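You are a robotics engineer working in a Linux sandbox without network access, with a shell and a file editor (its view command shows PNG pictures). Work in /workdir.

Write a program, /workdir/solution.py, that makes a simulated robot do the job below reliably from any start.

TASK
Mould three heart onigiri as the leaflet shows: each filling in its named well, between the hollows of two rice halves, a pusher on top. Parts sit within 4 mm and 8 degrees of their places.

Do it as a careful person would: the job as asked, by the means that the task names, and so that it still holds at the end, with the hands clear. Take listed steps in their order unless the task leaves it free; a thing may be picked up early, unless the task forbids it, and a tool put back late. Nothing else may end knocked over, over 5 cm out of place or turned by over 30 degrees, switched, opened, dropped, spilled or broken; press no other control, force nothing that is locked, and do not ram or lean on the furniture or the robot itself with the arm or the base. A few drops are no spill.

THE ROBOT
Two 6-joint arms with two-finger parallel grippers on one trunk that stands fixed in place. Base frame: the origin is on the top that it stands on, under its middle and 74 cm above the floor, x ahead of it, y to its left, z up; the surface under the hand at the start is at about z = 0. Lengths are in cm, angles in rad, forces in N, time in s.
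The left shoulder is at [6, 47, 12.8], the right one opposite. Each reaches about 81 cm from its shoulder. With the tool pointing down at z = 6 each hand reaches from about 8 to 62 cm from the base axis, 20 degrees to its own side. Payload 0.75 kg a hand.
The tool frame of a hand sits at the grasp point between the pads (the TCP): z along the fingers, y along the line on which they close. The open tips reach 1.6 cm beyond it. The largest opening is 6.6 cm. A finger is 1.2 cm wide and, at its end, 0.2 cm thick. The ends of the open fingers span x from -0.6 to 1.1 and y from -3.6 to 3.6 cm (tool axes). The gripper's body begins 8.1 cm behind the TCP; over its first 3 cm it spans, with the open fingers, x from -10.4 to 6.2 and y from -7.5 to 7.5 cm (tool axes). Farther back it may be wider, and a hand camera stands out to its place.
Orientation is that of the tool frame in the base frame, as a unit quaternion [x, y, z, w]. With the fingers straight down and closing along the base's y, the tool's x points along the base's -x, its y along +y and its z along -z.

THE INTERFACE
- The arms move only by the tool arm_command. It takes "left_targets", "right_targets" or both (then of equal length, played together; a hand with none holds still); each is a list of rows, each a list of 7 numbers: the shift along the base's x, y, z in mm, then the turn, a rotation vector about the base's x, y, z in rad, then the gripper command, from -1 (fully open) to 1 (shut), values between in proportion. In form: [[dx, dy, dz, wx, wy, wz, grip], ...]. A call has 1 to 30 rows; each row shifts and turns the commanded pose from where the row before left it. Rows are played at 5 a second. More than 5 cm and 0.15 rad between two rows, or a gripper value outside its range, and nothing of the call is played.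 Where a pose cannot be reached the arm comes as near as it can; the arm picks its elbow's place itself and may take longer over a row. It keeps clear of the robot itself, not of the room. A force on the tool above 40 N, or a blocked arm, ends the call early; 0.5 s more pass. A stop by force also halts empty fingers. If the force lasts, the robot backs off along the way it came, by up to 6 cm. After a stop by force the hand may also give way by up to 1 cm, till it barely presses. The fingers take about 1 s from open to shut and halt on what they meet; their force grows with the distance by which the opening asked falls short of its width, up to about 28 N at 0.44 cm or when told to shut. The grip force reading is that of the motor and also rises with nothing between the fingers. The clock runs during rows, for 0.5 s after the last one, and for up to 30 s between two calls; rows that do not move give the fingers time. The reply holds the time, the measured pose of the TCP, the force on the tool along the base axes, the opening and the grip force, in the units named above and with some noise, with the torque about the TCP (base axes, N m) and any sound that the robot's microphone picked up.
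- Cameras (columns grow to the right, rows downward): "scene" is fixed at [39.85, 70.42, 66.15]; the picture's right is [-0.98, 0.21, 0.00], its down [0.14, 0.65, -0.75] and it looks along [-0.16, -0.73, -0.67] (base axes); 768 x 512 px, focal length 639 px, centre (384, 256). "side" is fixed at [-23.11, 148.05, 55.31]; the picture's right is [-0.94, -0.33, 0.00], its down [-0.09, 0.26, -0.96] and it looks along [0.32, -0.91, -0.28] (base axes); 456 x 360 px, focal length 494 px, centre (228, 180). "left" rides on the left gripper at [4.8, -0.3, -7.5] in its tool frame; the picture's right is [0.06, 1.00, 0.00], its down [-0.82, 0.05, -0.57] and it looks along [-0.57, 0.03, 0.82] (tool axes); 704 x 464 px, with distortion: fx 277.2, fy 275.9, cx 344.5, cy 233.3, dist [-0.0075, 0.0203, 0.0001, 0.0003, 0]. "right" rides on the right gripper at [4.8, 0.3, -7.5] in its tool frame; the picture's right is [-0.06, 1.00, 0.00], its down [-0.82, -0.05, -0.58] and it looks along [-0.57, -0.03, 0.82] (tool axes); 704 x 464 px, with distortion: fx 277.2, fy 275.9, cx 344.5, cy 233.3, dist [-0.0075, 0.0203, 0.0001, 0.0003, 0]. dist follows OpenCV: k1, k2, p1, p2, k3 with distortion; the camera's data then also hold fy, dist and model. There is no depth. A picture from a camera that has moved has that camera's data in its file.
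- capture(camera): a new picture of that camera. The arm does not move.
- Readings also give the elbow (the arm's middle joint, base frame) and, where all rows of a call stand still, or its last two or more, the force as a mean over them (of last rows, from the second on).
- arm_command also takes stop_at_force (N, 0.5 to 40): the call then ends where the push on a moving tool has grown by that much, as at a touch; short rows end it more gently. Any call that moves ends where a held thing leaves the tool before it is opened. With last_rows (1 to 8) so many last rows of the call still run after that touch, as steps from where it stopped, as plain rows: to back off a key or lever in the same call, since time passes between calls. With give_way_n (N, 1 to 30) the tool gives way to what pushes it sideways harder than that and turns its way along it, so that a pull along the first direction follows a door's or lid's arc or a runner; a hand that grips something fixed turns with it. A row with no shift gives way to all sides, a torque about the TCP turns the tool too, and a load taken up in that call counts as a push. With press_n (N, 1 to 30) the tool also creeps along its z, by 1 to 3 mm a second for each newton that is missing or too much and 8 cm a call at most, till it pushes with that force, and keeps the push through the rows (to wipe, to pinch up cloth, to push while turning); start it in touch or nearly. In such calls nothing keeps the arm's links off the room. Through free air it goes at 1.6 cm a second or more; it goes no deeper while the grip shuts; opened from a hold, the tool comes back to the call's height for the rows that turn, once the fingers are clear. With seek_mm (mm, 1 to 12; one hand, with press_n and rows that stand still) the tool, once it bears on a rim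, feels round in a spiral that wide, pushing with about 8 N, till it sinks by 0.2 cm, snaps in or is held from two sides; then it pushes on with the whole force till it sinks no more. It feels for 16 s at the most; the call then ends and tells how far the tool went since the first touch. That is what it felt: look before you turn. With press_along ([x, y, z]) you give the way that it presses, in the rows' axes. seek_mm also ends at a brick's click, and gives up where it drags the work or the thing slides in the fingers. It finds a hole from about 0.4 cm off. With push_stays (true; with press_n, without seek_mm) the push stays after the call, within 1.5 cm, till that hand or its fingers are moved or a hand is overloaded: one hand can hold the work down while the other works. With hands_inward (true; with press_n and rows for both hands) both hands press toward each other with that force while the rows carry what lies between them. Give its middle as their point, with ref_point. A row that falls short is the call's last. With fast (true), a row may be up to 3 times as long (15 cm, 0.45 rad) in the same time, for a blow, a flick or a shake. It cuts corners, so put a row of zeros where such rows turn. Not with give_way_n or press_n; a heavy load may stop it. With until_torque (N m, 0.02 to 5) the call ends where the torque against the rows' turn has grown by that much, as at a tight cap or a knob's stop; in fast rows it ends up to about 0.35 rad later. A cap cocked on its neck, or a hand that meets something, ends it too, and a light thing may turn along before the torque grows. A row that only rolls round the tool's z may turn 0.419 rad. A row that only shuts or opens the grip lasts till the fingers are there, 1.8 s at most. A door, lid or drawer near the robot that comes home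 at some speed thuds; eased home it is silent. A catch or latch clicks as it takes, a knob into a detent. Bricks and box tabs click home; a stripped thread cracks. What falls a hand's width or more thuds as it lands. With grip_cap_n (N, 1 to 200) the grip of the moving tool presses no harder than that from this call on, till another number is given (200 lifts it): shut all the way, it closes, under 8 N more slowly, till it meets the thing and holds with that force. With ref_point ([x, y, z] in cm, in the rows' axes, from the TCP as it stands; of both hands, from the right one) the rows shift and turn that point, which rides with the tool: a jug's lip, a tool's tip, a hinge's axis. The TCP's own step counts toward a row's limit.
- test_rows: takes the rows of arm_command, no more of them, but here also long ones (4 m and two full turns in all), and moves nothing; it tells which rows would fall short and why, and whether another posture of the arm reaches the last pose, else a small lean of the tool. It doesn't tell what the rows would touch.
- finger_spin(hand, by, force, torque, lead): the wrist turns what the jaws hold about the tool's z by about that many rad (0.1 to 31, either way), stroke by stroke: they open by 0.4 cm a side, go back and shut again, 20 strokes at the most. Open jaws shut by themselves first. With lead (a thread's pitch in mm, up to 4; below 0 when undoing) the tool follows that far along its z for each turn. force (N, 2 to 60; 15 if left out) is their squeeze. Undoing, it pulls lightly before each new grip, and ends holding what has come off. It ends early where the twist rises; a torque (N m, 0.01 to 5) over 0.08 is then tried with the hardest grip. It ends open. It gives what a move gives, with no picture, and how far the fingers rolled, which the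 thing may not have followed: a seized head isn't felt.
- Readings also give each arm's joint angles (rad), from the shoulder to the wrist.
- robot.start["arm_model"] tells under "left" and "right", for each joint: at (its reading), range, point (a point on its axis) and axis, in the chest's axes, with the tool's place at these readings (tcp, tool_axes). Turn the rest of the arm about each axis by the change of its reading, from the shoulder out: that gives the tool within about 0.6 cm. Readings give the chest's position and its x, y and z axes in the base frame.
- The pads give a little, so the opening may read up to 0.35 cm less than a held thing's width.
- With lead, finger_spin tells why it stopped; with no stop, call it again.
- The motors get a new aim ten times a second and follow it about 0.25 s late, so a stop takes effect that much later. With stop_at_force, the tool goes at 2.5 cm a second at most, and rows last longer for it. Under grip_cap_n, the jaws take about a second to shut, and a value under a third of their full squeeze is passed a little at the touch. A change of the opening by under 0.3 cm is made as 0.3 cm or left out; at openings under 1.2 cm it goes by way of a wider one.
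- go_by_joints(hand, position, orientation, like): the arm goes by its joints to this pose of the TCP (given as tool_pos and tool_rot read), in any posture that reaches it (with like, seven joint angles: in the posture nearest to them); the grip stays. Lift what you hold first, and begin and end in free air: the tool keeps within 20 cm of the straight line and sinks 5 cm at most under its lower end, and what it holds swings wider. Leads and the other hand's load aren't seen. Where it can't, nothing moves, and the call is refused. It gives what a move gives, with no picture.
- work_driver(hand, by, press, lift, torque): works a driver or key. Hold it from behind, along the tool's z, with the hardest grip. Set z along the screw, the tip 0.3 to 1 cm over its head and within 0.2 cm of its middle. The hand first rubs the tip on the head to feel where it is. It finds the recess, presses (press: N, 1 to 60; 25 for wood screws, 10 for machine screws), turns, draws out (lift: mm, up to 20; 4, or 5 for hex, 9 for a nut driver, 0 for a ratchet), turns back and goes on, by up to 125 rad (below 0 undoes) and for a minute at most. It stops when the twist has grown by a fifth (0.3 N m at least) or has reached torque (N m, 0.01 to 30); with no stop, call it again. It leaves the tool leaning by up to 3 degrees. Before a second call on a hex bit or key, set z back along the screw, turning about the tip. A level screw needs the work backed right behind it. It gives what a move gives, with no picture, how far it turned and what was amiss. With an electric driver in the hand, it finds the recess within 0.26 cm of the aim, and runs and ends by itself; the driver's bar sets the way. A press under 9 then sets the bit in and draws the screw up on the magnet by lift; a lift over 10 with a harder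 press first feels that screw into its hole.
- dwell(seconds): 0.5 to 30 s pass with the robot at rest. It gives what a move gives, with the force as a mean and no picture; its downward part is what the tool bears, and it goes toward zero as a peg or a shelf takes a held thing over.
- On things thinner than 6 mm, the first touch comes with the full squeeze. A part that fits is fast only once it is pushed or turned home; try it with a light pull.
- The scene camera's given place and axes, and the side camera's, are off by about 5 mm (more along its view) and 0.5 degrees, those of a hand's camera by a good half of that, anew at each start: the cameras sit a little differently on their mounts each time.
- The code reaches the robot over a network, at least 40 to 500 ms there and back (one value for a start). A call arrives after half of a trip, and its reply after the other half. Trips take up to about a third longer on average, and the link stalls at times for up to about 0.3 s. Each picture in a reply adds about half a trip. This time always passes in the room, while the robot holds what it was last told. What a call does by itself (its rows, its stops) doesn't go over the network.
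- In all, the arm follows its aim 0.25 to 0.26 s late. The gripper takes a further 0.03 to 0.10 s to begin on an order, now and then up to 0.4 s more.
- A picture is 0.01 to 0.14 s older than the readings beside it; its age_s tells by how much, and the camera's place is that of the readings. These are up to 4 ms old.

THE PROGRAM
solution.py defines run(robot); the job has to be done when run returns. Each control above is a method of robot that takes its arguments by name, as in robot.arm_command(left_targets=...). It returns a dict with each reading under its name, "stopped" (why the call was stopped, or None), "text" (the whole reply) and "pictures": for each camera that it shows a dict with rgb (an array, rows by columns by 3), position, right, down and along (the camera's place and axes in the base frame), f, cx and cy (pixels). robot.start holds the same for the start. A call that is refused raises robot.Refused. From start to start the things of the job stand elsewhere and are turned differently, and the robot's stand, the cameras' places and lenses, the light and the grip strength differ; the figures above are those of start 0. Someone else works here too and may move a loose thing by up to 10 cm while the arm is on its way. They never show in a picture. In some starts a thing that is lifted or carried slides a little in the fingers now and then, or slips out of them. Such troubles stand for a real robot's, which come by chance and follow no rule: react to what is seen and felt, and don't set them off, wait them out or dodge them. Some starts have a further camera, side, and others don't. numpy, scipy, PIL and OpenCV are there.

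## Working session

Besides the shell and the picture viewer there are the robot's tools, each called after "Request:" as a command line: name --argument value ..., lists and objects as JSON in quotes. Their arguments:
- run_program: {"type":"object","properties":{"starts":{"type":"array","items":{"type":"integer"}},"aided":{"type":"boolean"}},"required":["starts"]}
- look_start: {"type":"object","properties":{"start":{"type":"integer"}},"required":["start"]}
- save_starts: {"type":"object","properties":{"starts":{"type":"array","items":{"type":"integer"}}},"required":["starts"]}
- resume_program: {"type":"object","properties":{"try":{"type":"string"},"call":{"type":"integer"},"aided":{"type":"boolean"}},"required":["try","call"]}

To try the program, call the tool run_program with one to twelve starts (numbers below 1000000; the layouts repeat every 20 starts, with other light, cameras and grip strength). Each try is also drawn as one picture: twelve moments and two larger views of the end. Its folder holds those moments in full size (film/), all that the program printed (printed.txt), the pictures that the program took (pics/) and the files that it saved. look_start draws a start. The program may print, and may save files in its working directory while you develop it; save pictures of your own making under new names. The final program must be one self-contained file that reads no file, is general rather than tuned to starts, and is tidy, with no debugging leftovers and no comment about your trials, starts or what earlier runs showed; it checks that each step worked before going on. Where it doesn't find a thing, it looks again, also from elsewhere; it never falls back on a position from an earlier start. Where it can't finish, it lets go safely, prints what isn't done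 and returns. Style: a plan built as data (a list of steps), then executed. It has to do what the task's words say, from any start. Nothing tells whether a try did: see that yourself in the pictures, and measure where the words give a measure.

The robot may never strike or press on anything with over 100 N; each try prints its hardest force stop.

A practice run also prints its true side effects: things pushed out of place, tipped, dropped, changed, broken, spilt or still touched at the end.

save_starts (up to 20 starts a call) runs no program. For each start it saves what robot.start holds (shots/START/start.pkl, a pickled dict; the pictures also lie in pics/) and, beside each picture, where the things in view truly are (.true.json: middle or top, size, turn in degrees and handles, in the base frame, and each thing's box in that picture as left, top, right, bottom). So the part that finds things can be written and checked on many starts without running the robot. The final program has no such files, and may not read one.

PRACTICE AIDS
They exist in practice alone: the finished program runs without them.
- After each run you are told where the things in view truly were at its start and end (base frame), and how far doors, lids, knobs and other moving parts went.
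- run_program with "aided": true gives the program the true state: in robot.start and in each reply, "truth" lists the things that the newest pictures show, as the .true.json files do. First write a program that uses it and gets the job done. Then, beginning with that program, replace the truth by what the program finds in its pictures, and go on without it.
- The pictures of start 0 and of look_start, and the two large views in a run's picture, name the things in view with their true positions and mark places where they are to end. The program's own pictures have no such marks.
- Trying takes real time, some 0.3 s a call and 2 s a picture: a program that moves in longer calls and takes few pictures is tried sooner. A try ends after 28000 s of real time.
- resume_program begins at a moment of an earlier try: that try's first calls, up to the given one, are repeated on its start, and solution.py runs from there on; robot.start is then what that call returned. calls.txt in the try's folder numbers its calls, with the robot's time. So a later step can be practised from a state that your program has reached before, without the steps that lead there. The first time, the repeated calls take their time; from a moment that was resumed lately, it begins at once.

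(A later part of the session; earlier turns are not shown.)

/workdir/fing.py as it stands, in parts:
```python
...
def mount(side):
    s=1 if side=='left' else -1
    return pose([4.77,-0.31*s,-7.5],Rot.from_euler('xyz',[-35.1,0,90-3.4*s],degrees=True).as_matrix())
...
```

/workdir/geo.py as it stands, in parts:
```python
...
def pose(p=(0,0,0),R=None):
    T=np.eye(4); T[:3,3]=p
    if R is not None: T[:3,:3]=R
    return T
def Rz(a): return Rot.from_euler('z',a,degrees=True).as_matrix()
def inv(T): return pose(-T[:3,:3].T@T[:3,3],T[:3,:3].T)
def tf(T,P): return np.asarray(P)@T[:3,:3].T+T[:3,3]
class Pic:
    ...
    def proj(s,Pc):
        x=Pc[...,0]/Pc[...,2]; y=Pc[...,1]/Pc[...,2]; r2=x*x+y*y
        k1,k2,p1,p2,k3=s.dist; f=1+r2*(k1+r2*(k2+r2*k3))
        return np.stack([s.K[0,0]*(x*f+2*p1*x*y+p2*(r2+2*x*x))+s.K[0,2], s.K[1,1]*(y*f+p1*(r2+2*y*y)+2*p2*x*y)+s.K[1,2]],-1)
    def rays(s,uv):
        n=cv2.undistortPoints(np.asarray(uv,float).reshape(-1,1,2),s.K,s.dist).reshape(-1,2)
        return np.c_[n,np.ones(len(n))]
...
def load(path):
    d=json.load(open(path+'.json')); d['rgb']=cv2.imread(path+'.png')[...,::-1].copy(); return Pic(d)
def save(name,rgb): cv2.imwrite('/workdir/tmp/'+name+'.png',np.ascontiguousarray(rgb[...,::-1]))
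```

```bash
cd /workdir; cat > mfit.py <<'EOF'
from geo import *
from fing import mount
from scipy.ndimage import map_coordinates as mc, gaussian_filter1d as g1
from scipy.optimize import least_squares
np.set_printoptions(precision=2,suppress=True,linewidth=200)
def heart(a,r,h,rt,n=(14,10,3)):
    # lobes at (+-a,0) radius r; tip circle at (0,-h) radius rt ; returns pts, outward normals (ccw from tip)
    d=np.hypot(a,h); base=np.arctan2(h,a); ang=base-np.pi/2-np.arcsin((r-rt)/d)
    u=lambda t:np.c_[np.cos(t),np.sin(t)]
    mid=lambda k:(np.arange(k)+.5)/k
    t0=-np.pi/2+(ang+np.pi/2)*mid(n[2]); t2=ang+(np.pi-np.arccos(a/r)-ang)*mid(n[0])
    nn=u(np.array([ang]))[0]; A=np.array([0,-h])+rt*nn; B=np.array([a,0])+r*nn
    P=np.vstack([[0,-h]+rt*u(t0),A+(B-A)*mid(n[1])[:,None],[a,0]+r*u(t2)]); N=np.vstack([u(t0),np.tile(nn,(n[1],1)),u(t2)])
    return np.vstack([P,(P*[-1,1])[::-1]]),np.vstack([N,(N*[-1,1])[::-1]])
def rrect(w,h,r,step=0.5,nc=4):
    P=[];N=[]
    for k in range(4):
        R=Rz(90*k)[:2,:2]; a,b=(w/2,h/2) if k%2==0 else (h/2,w/2)
        m=int(2*(b-1)/step); y=np.linspace(-(b-r),b-r,m); t=(np.arange(nc)+.5)/nc*np.pi/2; u=np.c_[np.cos(t),np.sin(t)]
        P+=[np.c_[np.full(m,a),y]@R.T,([a-r,b-r]+r*u)@R.T]; N+=[np.tile([1,0],(m,1))@R.T,u@R.T]
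    return np.vstack(P),np.vstack(N)
names='pitch y0 a r h rt H t rc W D rf zf'.split()
S0=dict(pitch=7.4,y0=1.9,a=1.25,r=1.82,h=3.1,rt=0.55,H=5.1,t=0.5,rc=1.0,W=23.2,D=10.4,rf=1.62,zf=0.5)
def z3(P,z): return np.c_[P,np.broadcast_to(z,len(P))]
def model(S,eye,side=None):
    P,N=heart(S['a'],S['r'],S['h'],S['rt']); Ps=[];Ns=[];K=[]
    for i in (-1,0,1):
        Ps.append(z3(P+[i*S['pitch'],S['y0']],S['H'])); Ns.append(z3(N,0)); K+=[0]*len(P)
    P,N=rrect(S['W'],S['D'],S['rc'])
    if side is None: side=((eye[:2]-P)*N).sum(1)>0
    Ps.append(z3(P,np.where(side,0,S['t']))); Ns.append(z3(N,0)); K+=list(np.where(side,2,1))
    P,N=heart(S['a'],S['rf'],S['h'],max(0.02,S['rt']-S['r']+S['rf']))
    for i in (-1,0,1):
        Ps.append(z3(P+[i*S['pitch'],S['y0']],S['zf'])); Ns.append(z3(N,0)); K+=[3]*len(P)
    return np.vstack(Ps),np.vstack(Ns),np.array(K),side
def normals(p,T,P,N):
    uv=p.proj(tf(T,P)); t=np.cross([0,0,1],N); d=p.proj(tf(T,P+0.01*t))-uv; n=np.c_[d[:,1],-d[:,0]]; n/=np.linalg.norm(n,axis=1)[:,None]
    s=np.sign(((p.proj(tf(T,P+0.01*N))-uv)*n).sum(1)); return uv,n*s[:,None]
def visible(p,T,S,P,K,side,w=6.6):
    H,Wd=p.rgb.shape[:2]; m=np.zeros((H,Wd),np.uint8); Ci=inv(mount(side))
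    for sg in (-1,1):
        M=np.array([[1.9,w/2+1.0,-1.6],[0.85,w/2,1.8],[-0.25,w/2,1.8],[-0.9,w/2+.6,-4.8],[1,w/2+1,-6],[2,w/2+6,-5],[2.1,w/2+4,-4.2]])*[1,sg,1]
        cv2.fillPoly(m,[np.int32(np.clip(p.K[[0,1],[0,1]]*(lambda c:c[:,:2]/c[:,2:])(tf(Ci,M))+p.K[:2,2],-3000,3000))],1)
    m=cv2.dilate(m,np.ones((31,31),np.uint8))
    Pc=tf(T,P); uv=p.proj(Pc); ok=(Pc[:,2]>2)&(uv[:,0]>8)&(uv[:,0]<Wd-8)&(uv[:,1]>8)&(uv[:,1]<H-8)&(np.hypot(Pc[:,0],Pc[:,1])<1.6*Pc[:,2])
    i=np.clip(uv,0,[Wd-1,H-1]).astype(int); ok&=m[i[:,1],i[:,0]]==0
    Q,_=heart(S['a'],S['r']+.3,S['h'],S['rt']+.3); Qi,_=heart(S['a'],S['r']-.35,S['h'],S['rt']-.35); m=np.zeros((H,Wd),np.uint8); mi=m.copy()
    for k in (-1,0,1):
        o=[k*S['pitch'],S['y0']]
        cv2.fillConvexPoly(m,cv2.convexHull(np.int32(np.clip(p.proj(tf(T,np.vstack([z3(Q+o,0.5),z3(Q+o,5.1)]))),-3000,3000))),1)
        cv2.fillPoly(mi,[np.int32(np.clip(p.proj(tf(T,z3(Qi+o,5.1))),-3000,3000))],1)
    ok&=(K==0)|((K==3)&(mi[i[:,1],i[:,0]]==1))|((K!=3)&(m[i[:,1],i[:,0]]==0))
    return ok
def match(p,uv,n,K,reach):
    if not hasattr(p,'ch'):
        G=cv2.GaussianBlur(p.rgb.astype(np.float32),(0,0),0.8); p.ch=[np.log(G[...,1]+20),np.log(G[...,2]+20)-np.log(G[...,1]+20),np.log(G[...,0]+20)]
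    o=np.arange(-reach-4,reach+4.01,0.5); Q=uv[:,None]+o[None,:,None]*n[:,None]; t=np.c_[-n[:,1],n[:,0]][:,None]
    V=[sum(mc(c,[(Q+k*t)[...,1],(Q+k*t)[...,0]],order=1,mode='nearest') for k in (-1.5,0,1.5))/3 for c in p.ch]
    ridge=np.minimum(V[0][:,8:-8]-V[0][:,3:-13],V[0][:,8:-8]-V[0][:,13:-3])
    edge=V[1][:,5:-11]-V[1][:,11:-5]; fl=V[2][:,11:-5]-V[2][:,5:-11]
    R=np.where(K[:,None]==0,ridge,np.where(K[:,None]==3,fl,edge)); o=o[8:-8]
    k=np.clip((R*(1-0.3*(o/reach)**2)).argmax(1),1,len(o)-2); i=np.arange(len(k)); a,b,c=R[i,k-1],R[i,k],R[i,k+1]
    return o[k]+0.5*np.clip(0.5*(a-c)/np.minimum(a-2*b+c,-1e-6),-1,1),b
def move(T,x): return T@pose(x[:3],Rot.from_rotvec(x[3:]).as_matrix())
def fit(p,T,side,S=S0,reaches=(22,16,12,8,6,4,3,3)):
    for reach in reaches:
        P,N,K,sd=model(S,inv(T)[:3,3]); ok=visible(p,T,S,P,K,side)
        if reach>4: ok&=K!=3
        uv,n=normals(p,T,P[ok],N[ok]); d,s=match(p,uv,n,K[ok],reach); good=s>0.03; X=uv+d[:,None]*n
        f=lambda x:np.r_[(((p.proj(tf(move(T,x),P[ok]))-X)*n).sum(1))[good&(K[ok]<3)],x[:3]*2,x[3:]*30]
        T=move(T,least_squares(f,np.zeros(6),loss='cauchy',f_scale=max(0.6,reach/5)).x)
    idx=np.flatnonzero(ok)[good]
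    return T,idx,X[good],n[good],sd
def draw(p,T,S,idx,X):
    P,N,K,_=model(S,inv(T)[:3,3]); im=cv2.resize(p.rgb,None,fx=2,fy=2,interpolation=cv2.INTER_CUBIC)
    for u in p.proj(tf(T,P[idx])): cv2.circle(im,tuple(np.int32(u*2+1)),1,(0,255,0),-1)
    for u in X: cv2.circle(im,tuple(np.int32(u*2+1)),1,(0,0,255),-1)
    return im
if __name__=='__main__':
    D=[]
    M0=pose([28.9,-2.5,0],Rz(-70))
    for n in '004 007 009 011 014 016 019 022'.split(): D.append((load(f'runs/002_start0/pics/{n}_left'),M0,'s0 '+n))
    for s,M in ((0,M0),(3,pose([31.9,-1.7,0],Rz(-88))),(2,pose([33.7,-2.8,0],Rz(-80)))):
        for e in pickle.load(open(f'runs/004_start{s}/log.pkl','rb')):
            if 'pic' in e: D.append((Pic(e['pic']),M,f'r4 s{s} '+e['tag']))
    Ts=[inv(p.T)@M for p,M,_ in D]; S=dict(S0); free='pitch y0 a r h rt t rc rf zf'.split()
    for it in range(3):
        F=[fit(p,T,'left',S,(22,16,12,8,6,4,3,3) if it==0 else (4,3)) for (p,_,_),T in zip(D,Ts)]
        def f(x):
            S2={**S,**dict(zip(free,x))}; out=[]
            for k,((p,_,_),(T,idx,X,n,sd)) in enumerate(zip(D,F)):
                out.append(((p.proj(tf(move(T,x[len(free)+6*k:][:6]),model(S2,None,sd)[0][idx]))-X)*n).sum(1))
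            return np.concatenate(out)
        r=least_squares(f,np.r_[[S[k] for k in free],np.zeros(6*len(D))],loss='cauchy',f_scale=0.6,max_nfev=8)
        S.update(zip(free,r.x)); Ts=[move(F[k][0],r.x[len(free)+6*k:][:6]) for k in range(len(D))]
        print({k:round(float(v),3) for k,v in S.items()},np.median(abs(r.fun)))
    for (p,M,name),T,Fi in zip(D,Ts,F):
        C=M@inv(T); a=C@inv(mount('left')); b=p.T@inv(mount('left'))
        print(name,len(Fi[1]),'tcp',b[:3,3],'dpos',a[:3,3]-b[:3,3],'drot',Rot.from_matrix(a[:3,:3]@b[:3,:3].T).as_rotvec(degrees=True))
    save('a',np.vstack([draw(D[k][0],Ts[k],S,F[k][1],F[k][2])[:520] for k in (2,8,18)]))
EOF
time python3 mfit.py
```

```text
{'pitch': 7.343, 'y0': 1.716, 'a': 1.232, 'r': 1.867, 'h': 3.007, 'rt': 0.721, 'H': 5.1, 't': 0.839, 'rc': 1.42, 'W': 23.2, 'D': 10.4, 'rf': 1.589, 'zf': 1.224} 0.1922407375212417
{'pitch': 7.379, 'y0': 1.72, 'a': 1.239, 'r': 1.876, 'h': 3.059, 'rt': 0.706, 'H': 5.1, 't': 0.948, 'rc': 1.412, 'W': 23.2, 'D': 10.4, 'rf': 1.592, 'zf': 1.277} 0.18796693659095015
{'pitch': 7.38, 'y0': 1.72, 'a': 1.239, 'r': 1.876, 'h': 3.061, 'rt': 0.704, 'H': 5.1, 't': 0.949, 'rc': 1.411, 'W': 23.2, 'D': 10.4, 'rf': 1.592, 'zf': 1.277} 0.1889964163922337
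s0 004 286 tcp [29.68 -1.27 20.89] dpos [0.14 0.58 0.48] drot [ 1.76 -0.15  1.6 ]
s0 007 170 tcp [29.47 -1.11 10.74] dpos [0.15 0.5  0.6 ] drot [ 1.81 -0.32  0.68]
s0 009 189 tcp [29.6  -1.14 11.2 ] dpos [0.1  0.42 0.56] drot [ 1.62 -0.57  0.74]
s0 011 227 tcp [27.57 -1.28 16.8 ] dpos [0.41 0.51 0.41] drot [ 2.26 -0.1   0.51]
s0 014 177 tcp [27.49 -1.29 10.18] dpos [0.24 0.58 0.46] drot [ 2.08 -0.2   0.15]
s0 016 138 tcp [27.61 -1.14  7.83] dpos [0.12 0.46 0.6 ] drot [ 1.5  -0.33  0.48]
s0 019 277 tcp [28.42 -1.26 11.99] dpos [0.46 0.67 0.6 ] drot [ 2.   -0.33  0.71]
s0 022 180 tcp [28.58 -1.21 12.53] dpos [0.19 0.11 0.58] drot [ 1.78 -1.15  0.64]
r4 s0 go 266 tcp [32.67 -1.7  15.27] dpos [0.1  0.35 0.3 ] drot [ 1.96 -0.01  0.23]
r4 s0 step 281 tcp [31.22 -2.73 14.06] dpos [0.18 0.38 0.32] drot [1.98 0.05 0.21]
r4 s0 step 217 tcp [33.76 -1.08 13.95] dpos [0.04 0.32 0.29] drot [1.97 0.02 0.22]
r4 s0 step 272 tcp [31.81 -2.39 14.44] dpos [0.15 0.36 0.31] drot [ 2.03 -0.03  0.23]
r4 s0 jump 282 tcp [31.12 -2.87 13.91] dpos [0.15 0.35 0.32] drot [ 2.04 -0.11  0.2 ]
r4 s0 jump 212 tcp [34.03 -0.87 14.18] dpos [0.05 0.33 0.29] drot [1.92 0.08 0.24]
r4 s0 jump 287 tcp [31.02 -3.13 13.85] dpos [0.18 0.38 0.33] drot [ 1.99 -0.05  0.22]
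r4 s0 jump 193 tcp [34.9  -0.33 14.81] dpos [0.04 0.31 0.27] drot [1.99 0.14 0.22]
r4 s0 jump 284 tcp [31.18 -2.84 14.01] dpos [0.17 0.38 0.32] drot [ 1.94 -0.07  0.2 ]
r4 s0 jump 194 tcp [34.8  -0.24 14.7 ] dpos [0.01 0.32 0.28] drot [1.99 0.09 0.2 ]
r4 s3 go 340 tcp [32.89 -2.08 15.48] dpos [0.17 0.29 0.35] drot [-2.36  3.34  2.28]
r4 s3 step 309 tcp [31.2  -2.84 14.11] dpos [0.16 0.25 0.42] drot [-2.25  3.25  2.4 ]
r4 s3 step 315 tcp [33.82 -1.33 14.13] dpos [0.21 0.27 0.31] drot [-2.43  3.27  2.45]
r4 s3 step 321 tcp [31.84 -2.52 14.47] dpos [0.18 0.27 0.41] drot [-2.28  3.32  2.37]
r4 s3 jump 294 tcp [31.15 -3.   13.91] dpos [0.15 0.28 0.45] drot [-2.28  3.26  2.43]
r4 s3 jump 311 tcp [34.05 -1.07 14.46] dpos [0.18 0.25 0.3 ] drot [-2.44  3.38  2.43]
r4 s3 jump 282 tcp [30.95 -3.13 13.89] dpos [0.14 0.26 0.41] drot [-2.21  3.2   2.38]
r4 s3 jump 301 tcp [34.87 -0.42 14.95] dpos [0.2  0.24 0.27] drot [-2.46  3.26  2.43]
r4 s3 jump 305 tcp [31.29 -2.88 14.04] dpos [0.14 0.26 0.42] drot [-2.28  3.28  2.39]
r4 s3 jump 294 tcp [34.88 -0.38 14.97] dpos [0.27 0.28 0.28] drot [-2.49  3.31  2.45]
r4 s2 go 325 tcp [32.67 -1.77 15.41] dpos [ 0.55  0.85 -0.57] drot [ 2.69  1.39 -0.9 ]
r4 s2 step 272 tcp [31.18 -2.9  14.  ] dpos [ 0.54  0.9  -0.53] drot [ 2.59  1.33 -1.03]
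r4 s2 step 278 tcp [33.78 -1.16 13.91] dpos [ 0.55  0.84 -0.6 ] drot [ 2.67  1.56 -0.9 ]
r4 s2 step 297 tcp [31.76 -2.45 14.37] dpos [ 0.57  0.87 -0.55] drot [ 2.65  1.4  -0.95]
r4 s2 jump 257 tcp [31.02 -2.93 13.91] dpos [ 0.56  0.88 -0.52] drot [ 2.64  1.39 -1.  ]
r4 s2 jump 278 tcp [34.07 -0.85 14.06] dpos [ 0.58  0.83 -0.61] drot [ 2.65  1.61 -0.9 ]
r4 s2 jump 247 tcp [30.85 -3.07 13.88] dpos [ 0.53  0.9  -0.52] drot [ 2.61  1.3  -1.05]
r4 s2 jump 269 tcp [34.74 -0.4  14.56] dpos [ 0.55  0.84 -0.64] drot [ 2.63  1.72 -0.87]
r4 s2 jump 266 tcp [31.14 -2.94 14.05] dpos [ 0.54  0.9  -0.53] drot [ 2.65  1.34 -1.03]
r4 s2 jump 267 tcp [34.79 -0.36 14.6 ] dpos [ 0.57  0.83 -0.64] drot [ 2.59  1.71 -0.87]
real	3m11.819s
user	3m16.583s
sys	0m0.910s
```

View /workdir/tmp/a.png

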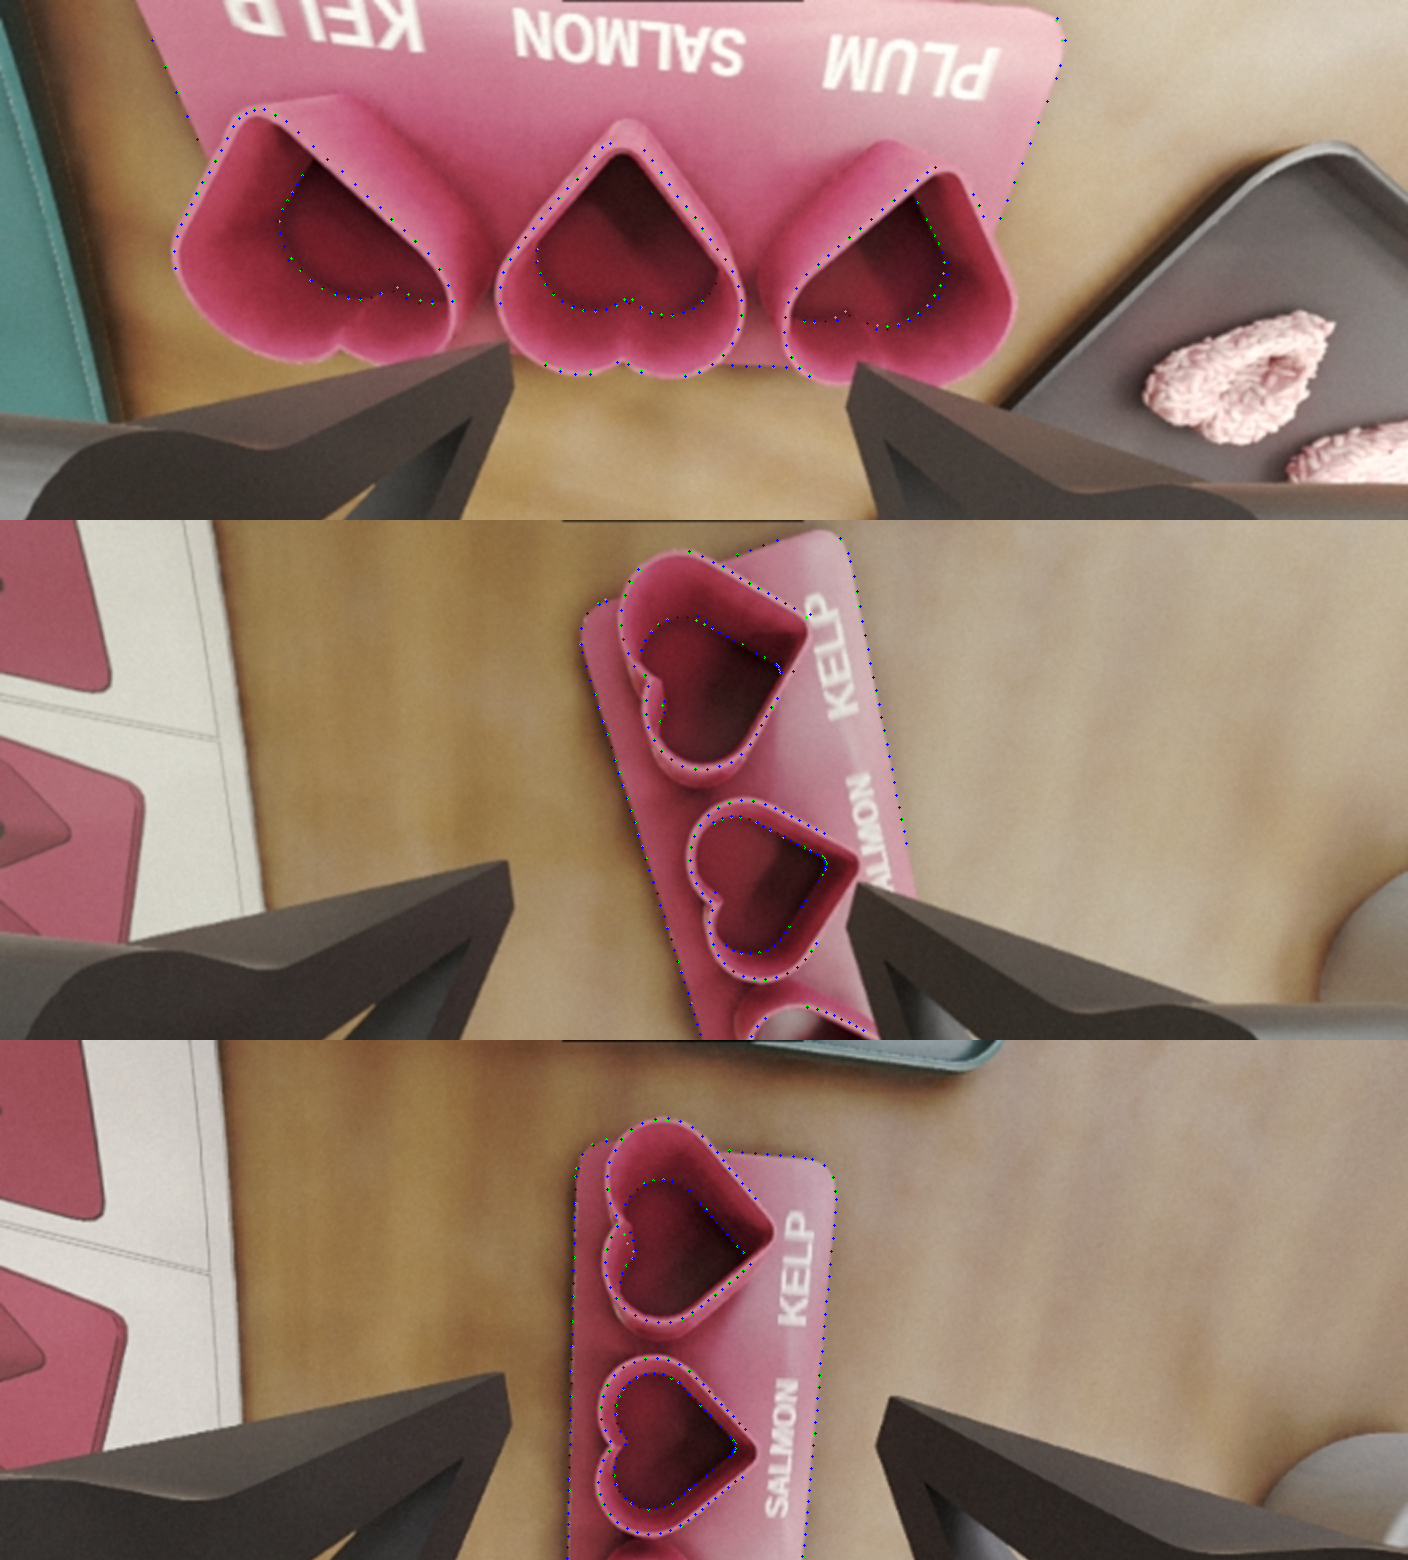

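```bash
cd /workdir; python3 - <<'EOF'
from fing import *
C=mount('left'); C[:3,3]+=[0.22,0.15,-0.55]
p=load('runs/002_start0/pics/004_left')
def ray(uv): return p.rays(uv)@C[:3,:3].T
def line3(a,b):
    ra=ray(a); rb=ray(b); n=np.cross(*rb); o=C[:3,3]
    return [o+r*(n@np.array([0,-1.65,0]))/(n@r)+[0,3.3,0] for r in ra]
print('top',line3([(249,170),(62,211)],[(294,172),(150,214)]))
print('low',line3([(256.5,193.5),(181,378)],[(298.5,196),(246,378)]))
print('crease',line3([(253,170),(150,221)],[(297.5,172),(232,224)]))
# mount constancy
for s in (0,3,2):
    L=pickle.load(open(f'runs/004_start{s}/log.pkl','rb'))
    m=L[0]['r']['arm_model']['left']; T0=pose(np.array(m['tcp'])+L[0]['r']['chest position'],np.array(m['tool_axes']).T)
    M=inv(T0)@Pic(L[0]['r']['pictures']['left']).T; print('start',M[:3,3],Rot.from_matrix(M[:3,:3]).as_euler('xyz',degrees=True))
    for e in [e for e in L if 'pic' in e][:4]:
        r=e['r']; T=pose(r['left_tool_pos'],Rot.from_quat(r['left_tool_rot']).as_matrix()); M=inv(T)@Pic(e['pic']).T
        print('   ',e['tag'],M[:3,3],Rot.from_matrix(M[:3,:3]).as_euler('xyz',degrees=True))
q=load('shots/0/pics/000_scene'); r=q.rays([(537,250)])[0]@q.T[:3,:3].T; print('stand',q.T[:3,3]-r*q.T[2,3]/r[2])
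ims=[]
for s,side in [(0,'right'),(6,'left'),(19,'right'),(16,'left'),(5,'left'),(17,'right'),(13,'left'),(10,'left'),(9,'right')]:
    ims.append(cv2.resize(load(f'shots/{s}/pics/000_{side}').rgb[:300],None,fx=.9,fy=.9,interpolation=cv2.INTER_AREA))
save('a',np.vstack([np.hstack(ims[i:i+3]) for i in (0,3,6)]))
EOF
```

```text
top [array([ 0.71, -0.24,  1.94]), array([ 1.68, -2.53, -3.03])]
low [array([-0.18, -0.02,  1.77]), array([-2.48, -0.66, -4.32])]
crease [array([ 0.76, -0.06,  1.86]), array([ 1.66, -0.7 , -3.2 ])]
start [ 4.8  -0.3  -7.47] [-35.14   0.06  86.54]
    go [ 4.73 -0.27 -7.35] [-35.3   -0.02  86.45]
    step [ 4.78 -0.24 -7.46] [-35.09  -0.04  86.53]
    step [ 4.8  -0.26 -7.47] [-35.18  -0.08  86.53]
    step [ 4.77 -0.23 -7.48] [-35.17  -0.08  86.61]
start [ 4.74 -0.36 -7.45] [-35.08   0.04  86.57]
    go [ 4.83 -0.32 -7.42] [-35.13  -0.05  86.47]
    step [ 4.82 -0.26 -7.43] [-35.18   0.02  86.58]
    step [ 4.81 -0.29 -7.44] [-35.14   0.05  86.56]
    step [ 4.81 -0.29 -7.4 ] [-35.21   0.05  86.49]
start [ 4.81 -0.35 -7.46] [-35.11  -0.03  86.58]
    go [ 4.77 -0.27 -7.33] [-35.04  -0.05  86.27]
    step [ 4.82 -0.22 -7.43] [-35.09  -0.01  86.58]
    step [ 4.8  -0.23 -7.45] [-35.13   0.04  86.6 ]
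    step [ 4.8  -0.19 -7.44] [-35.07  -0.03  86.64]
stand [0.16 1.82 0.  ]
```

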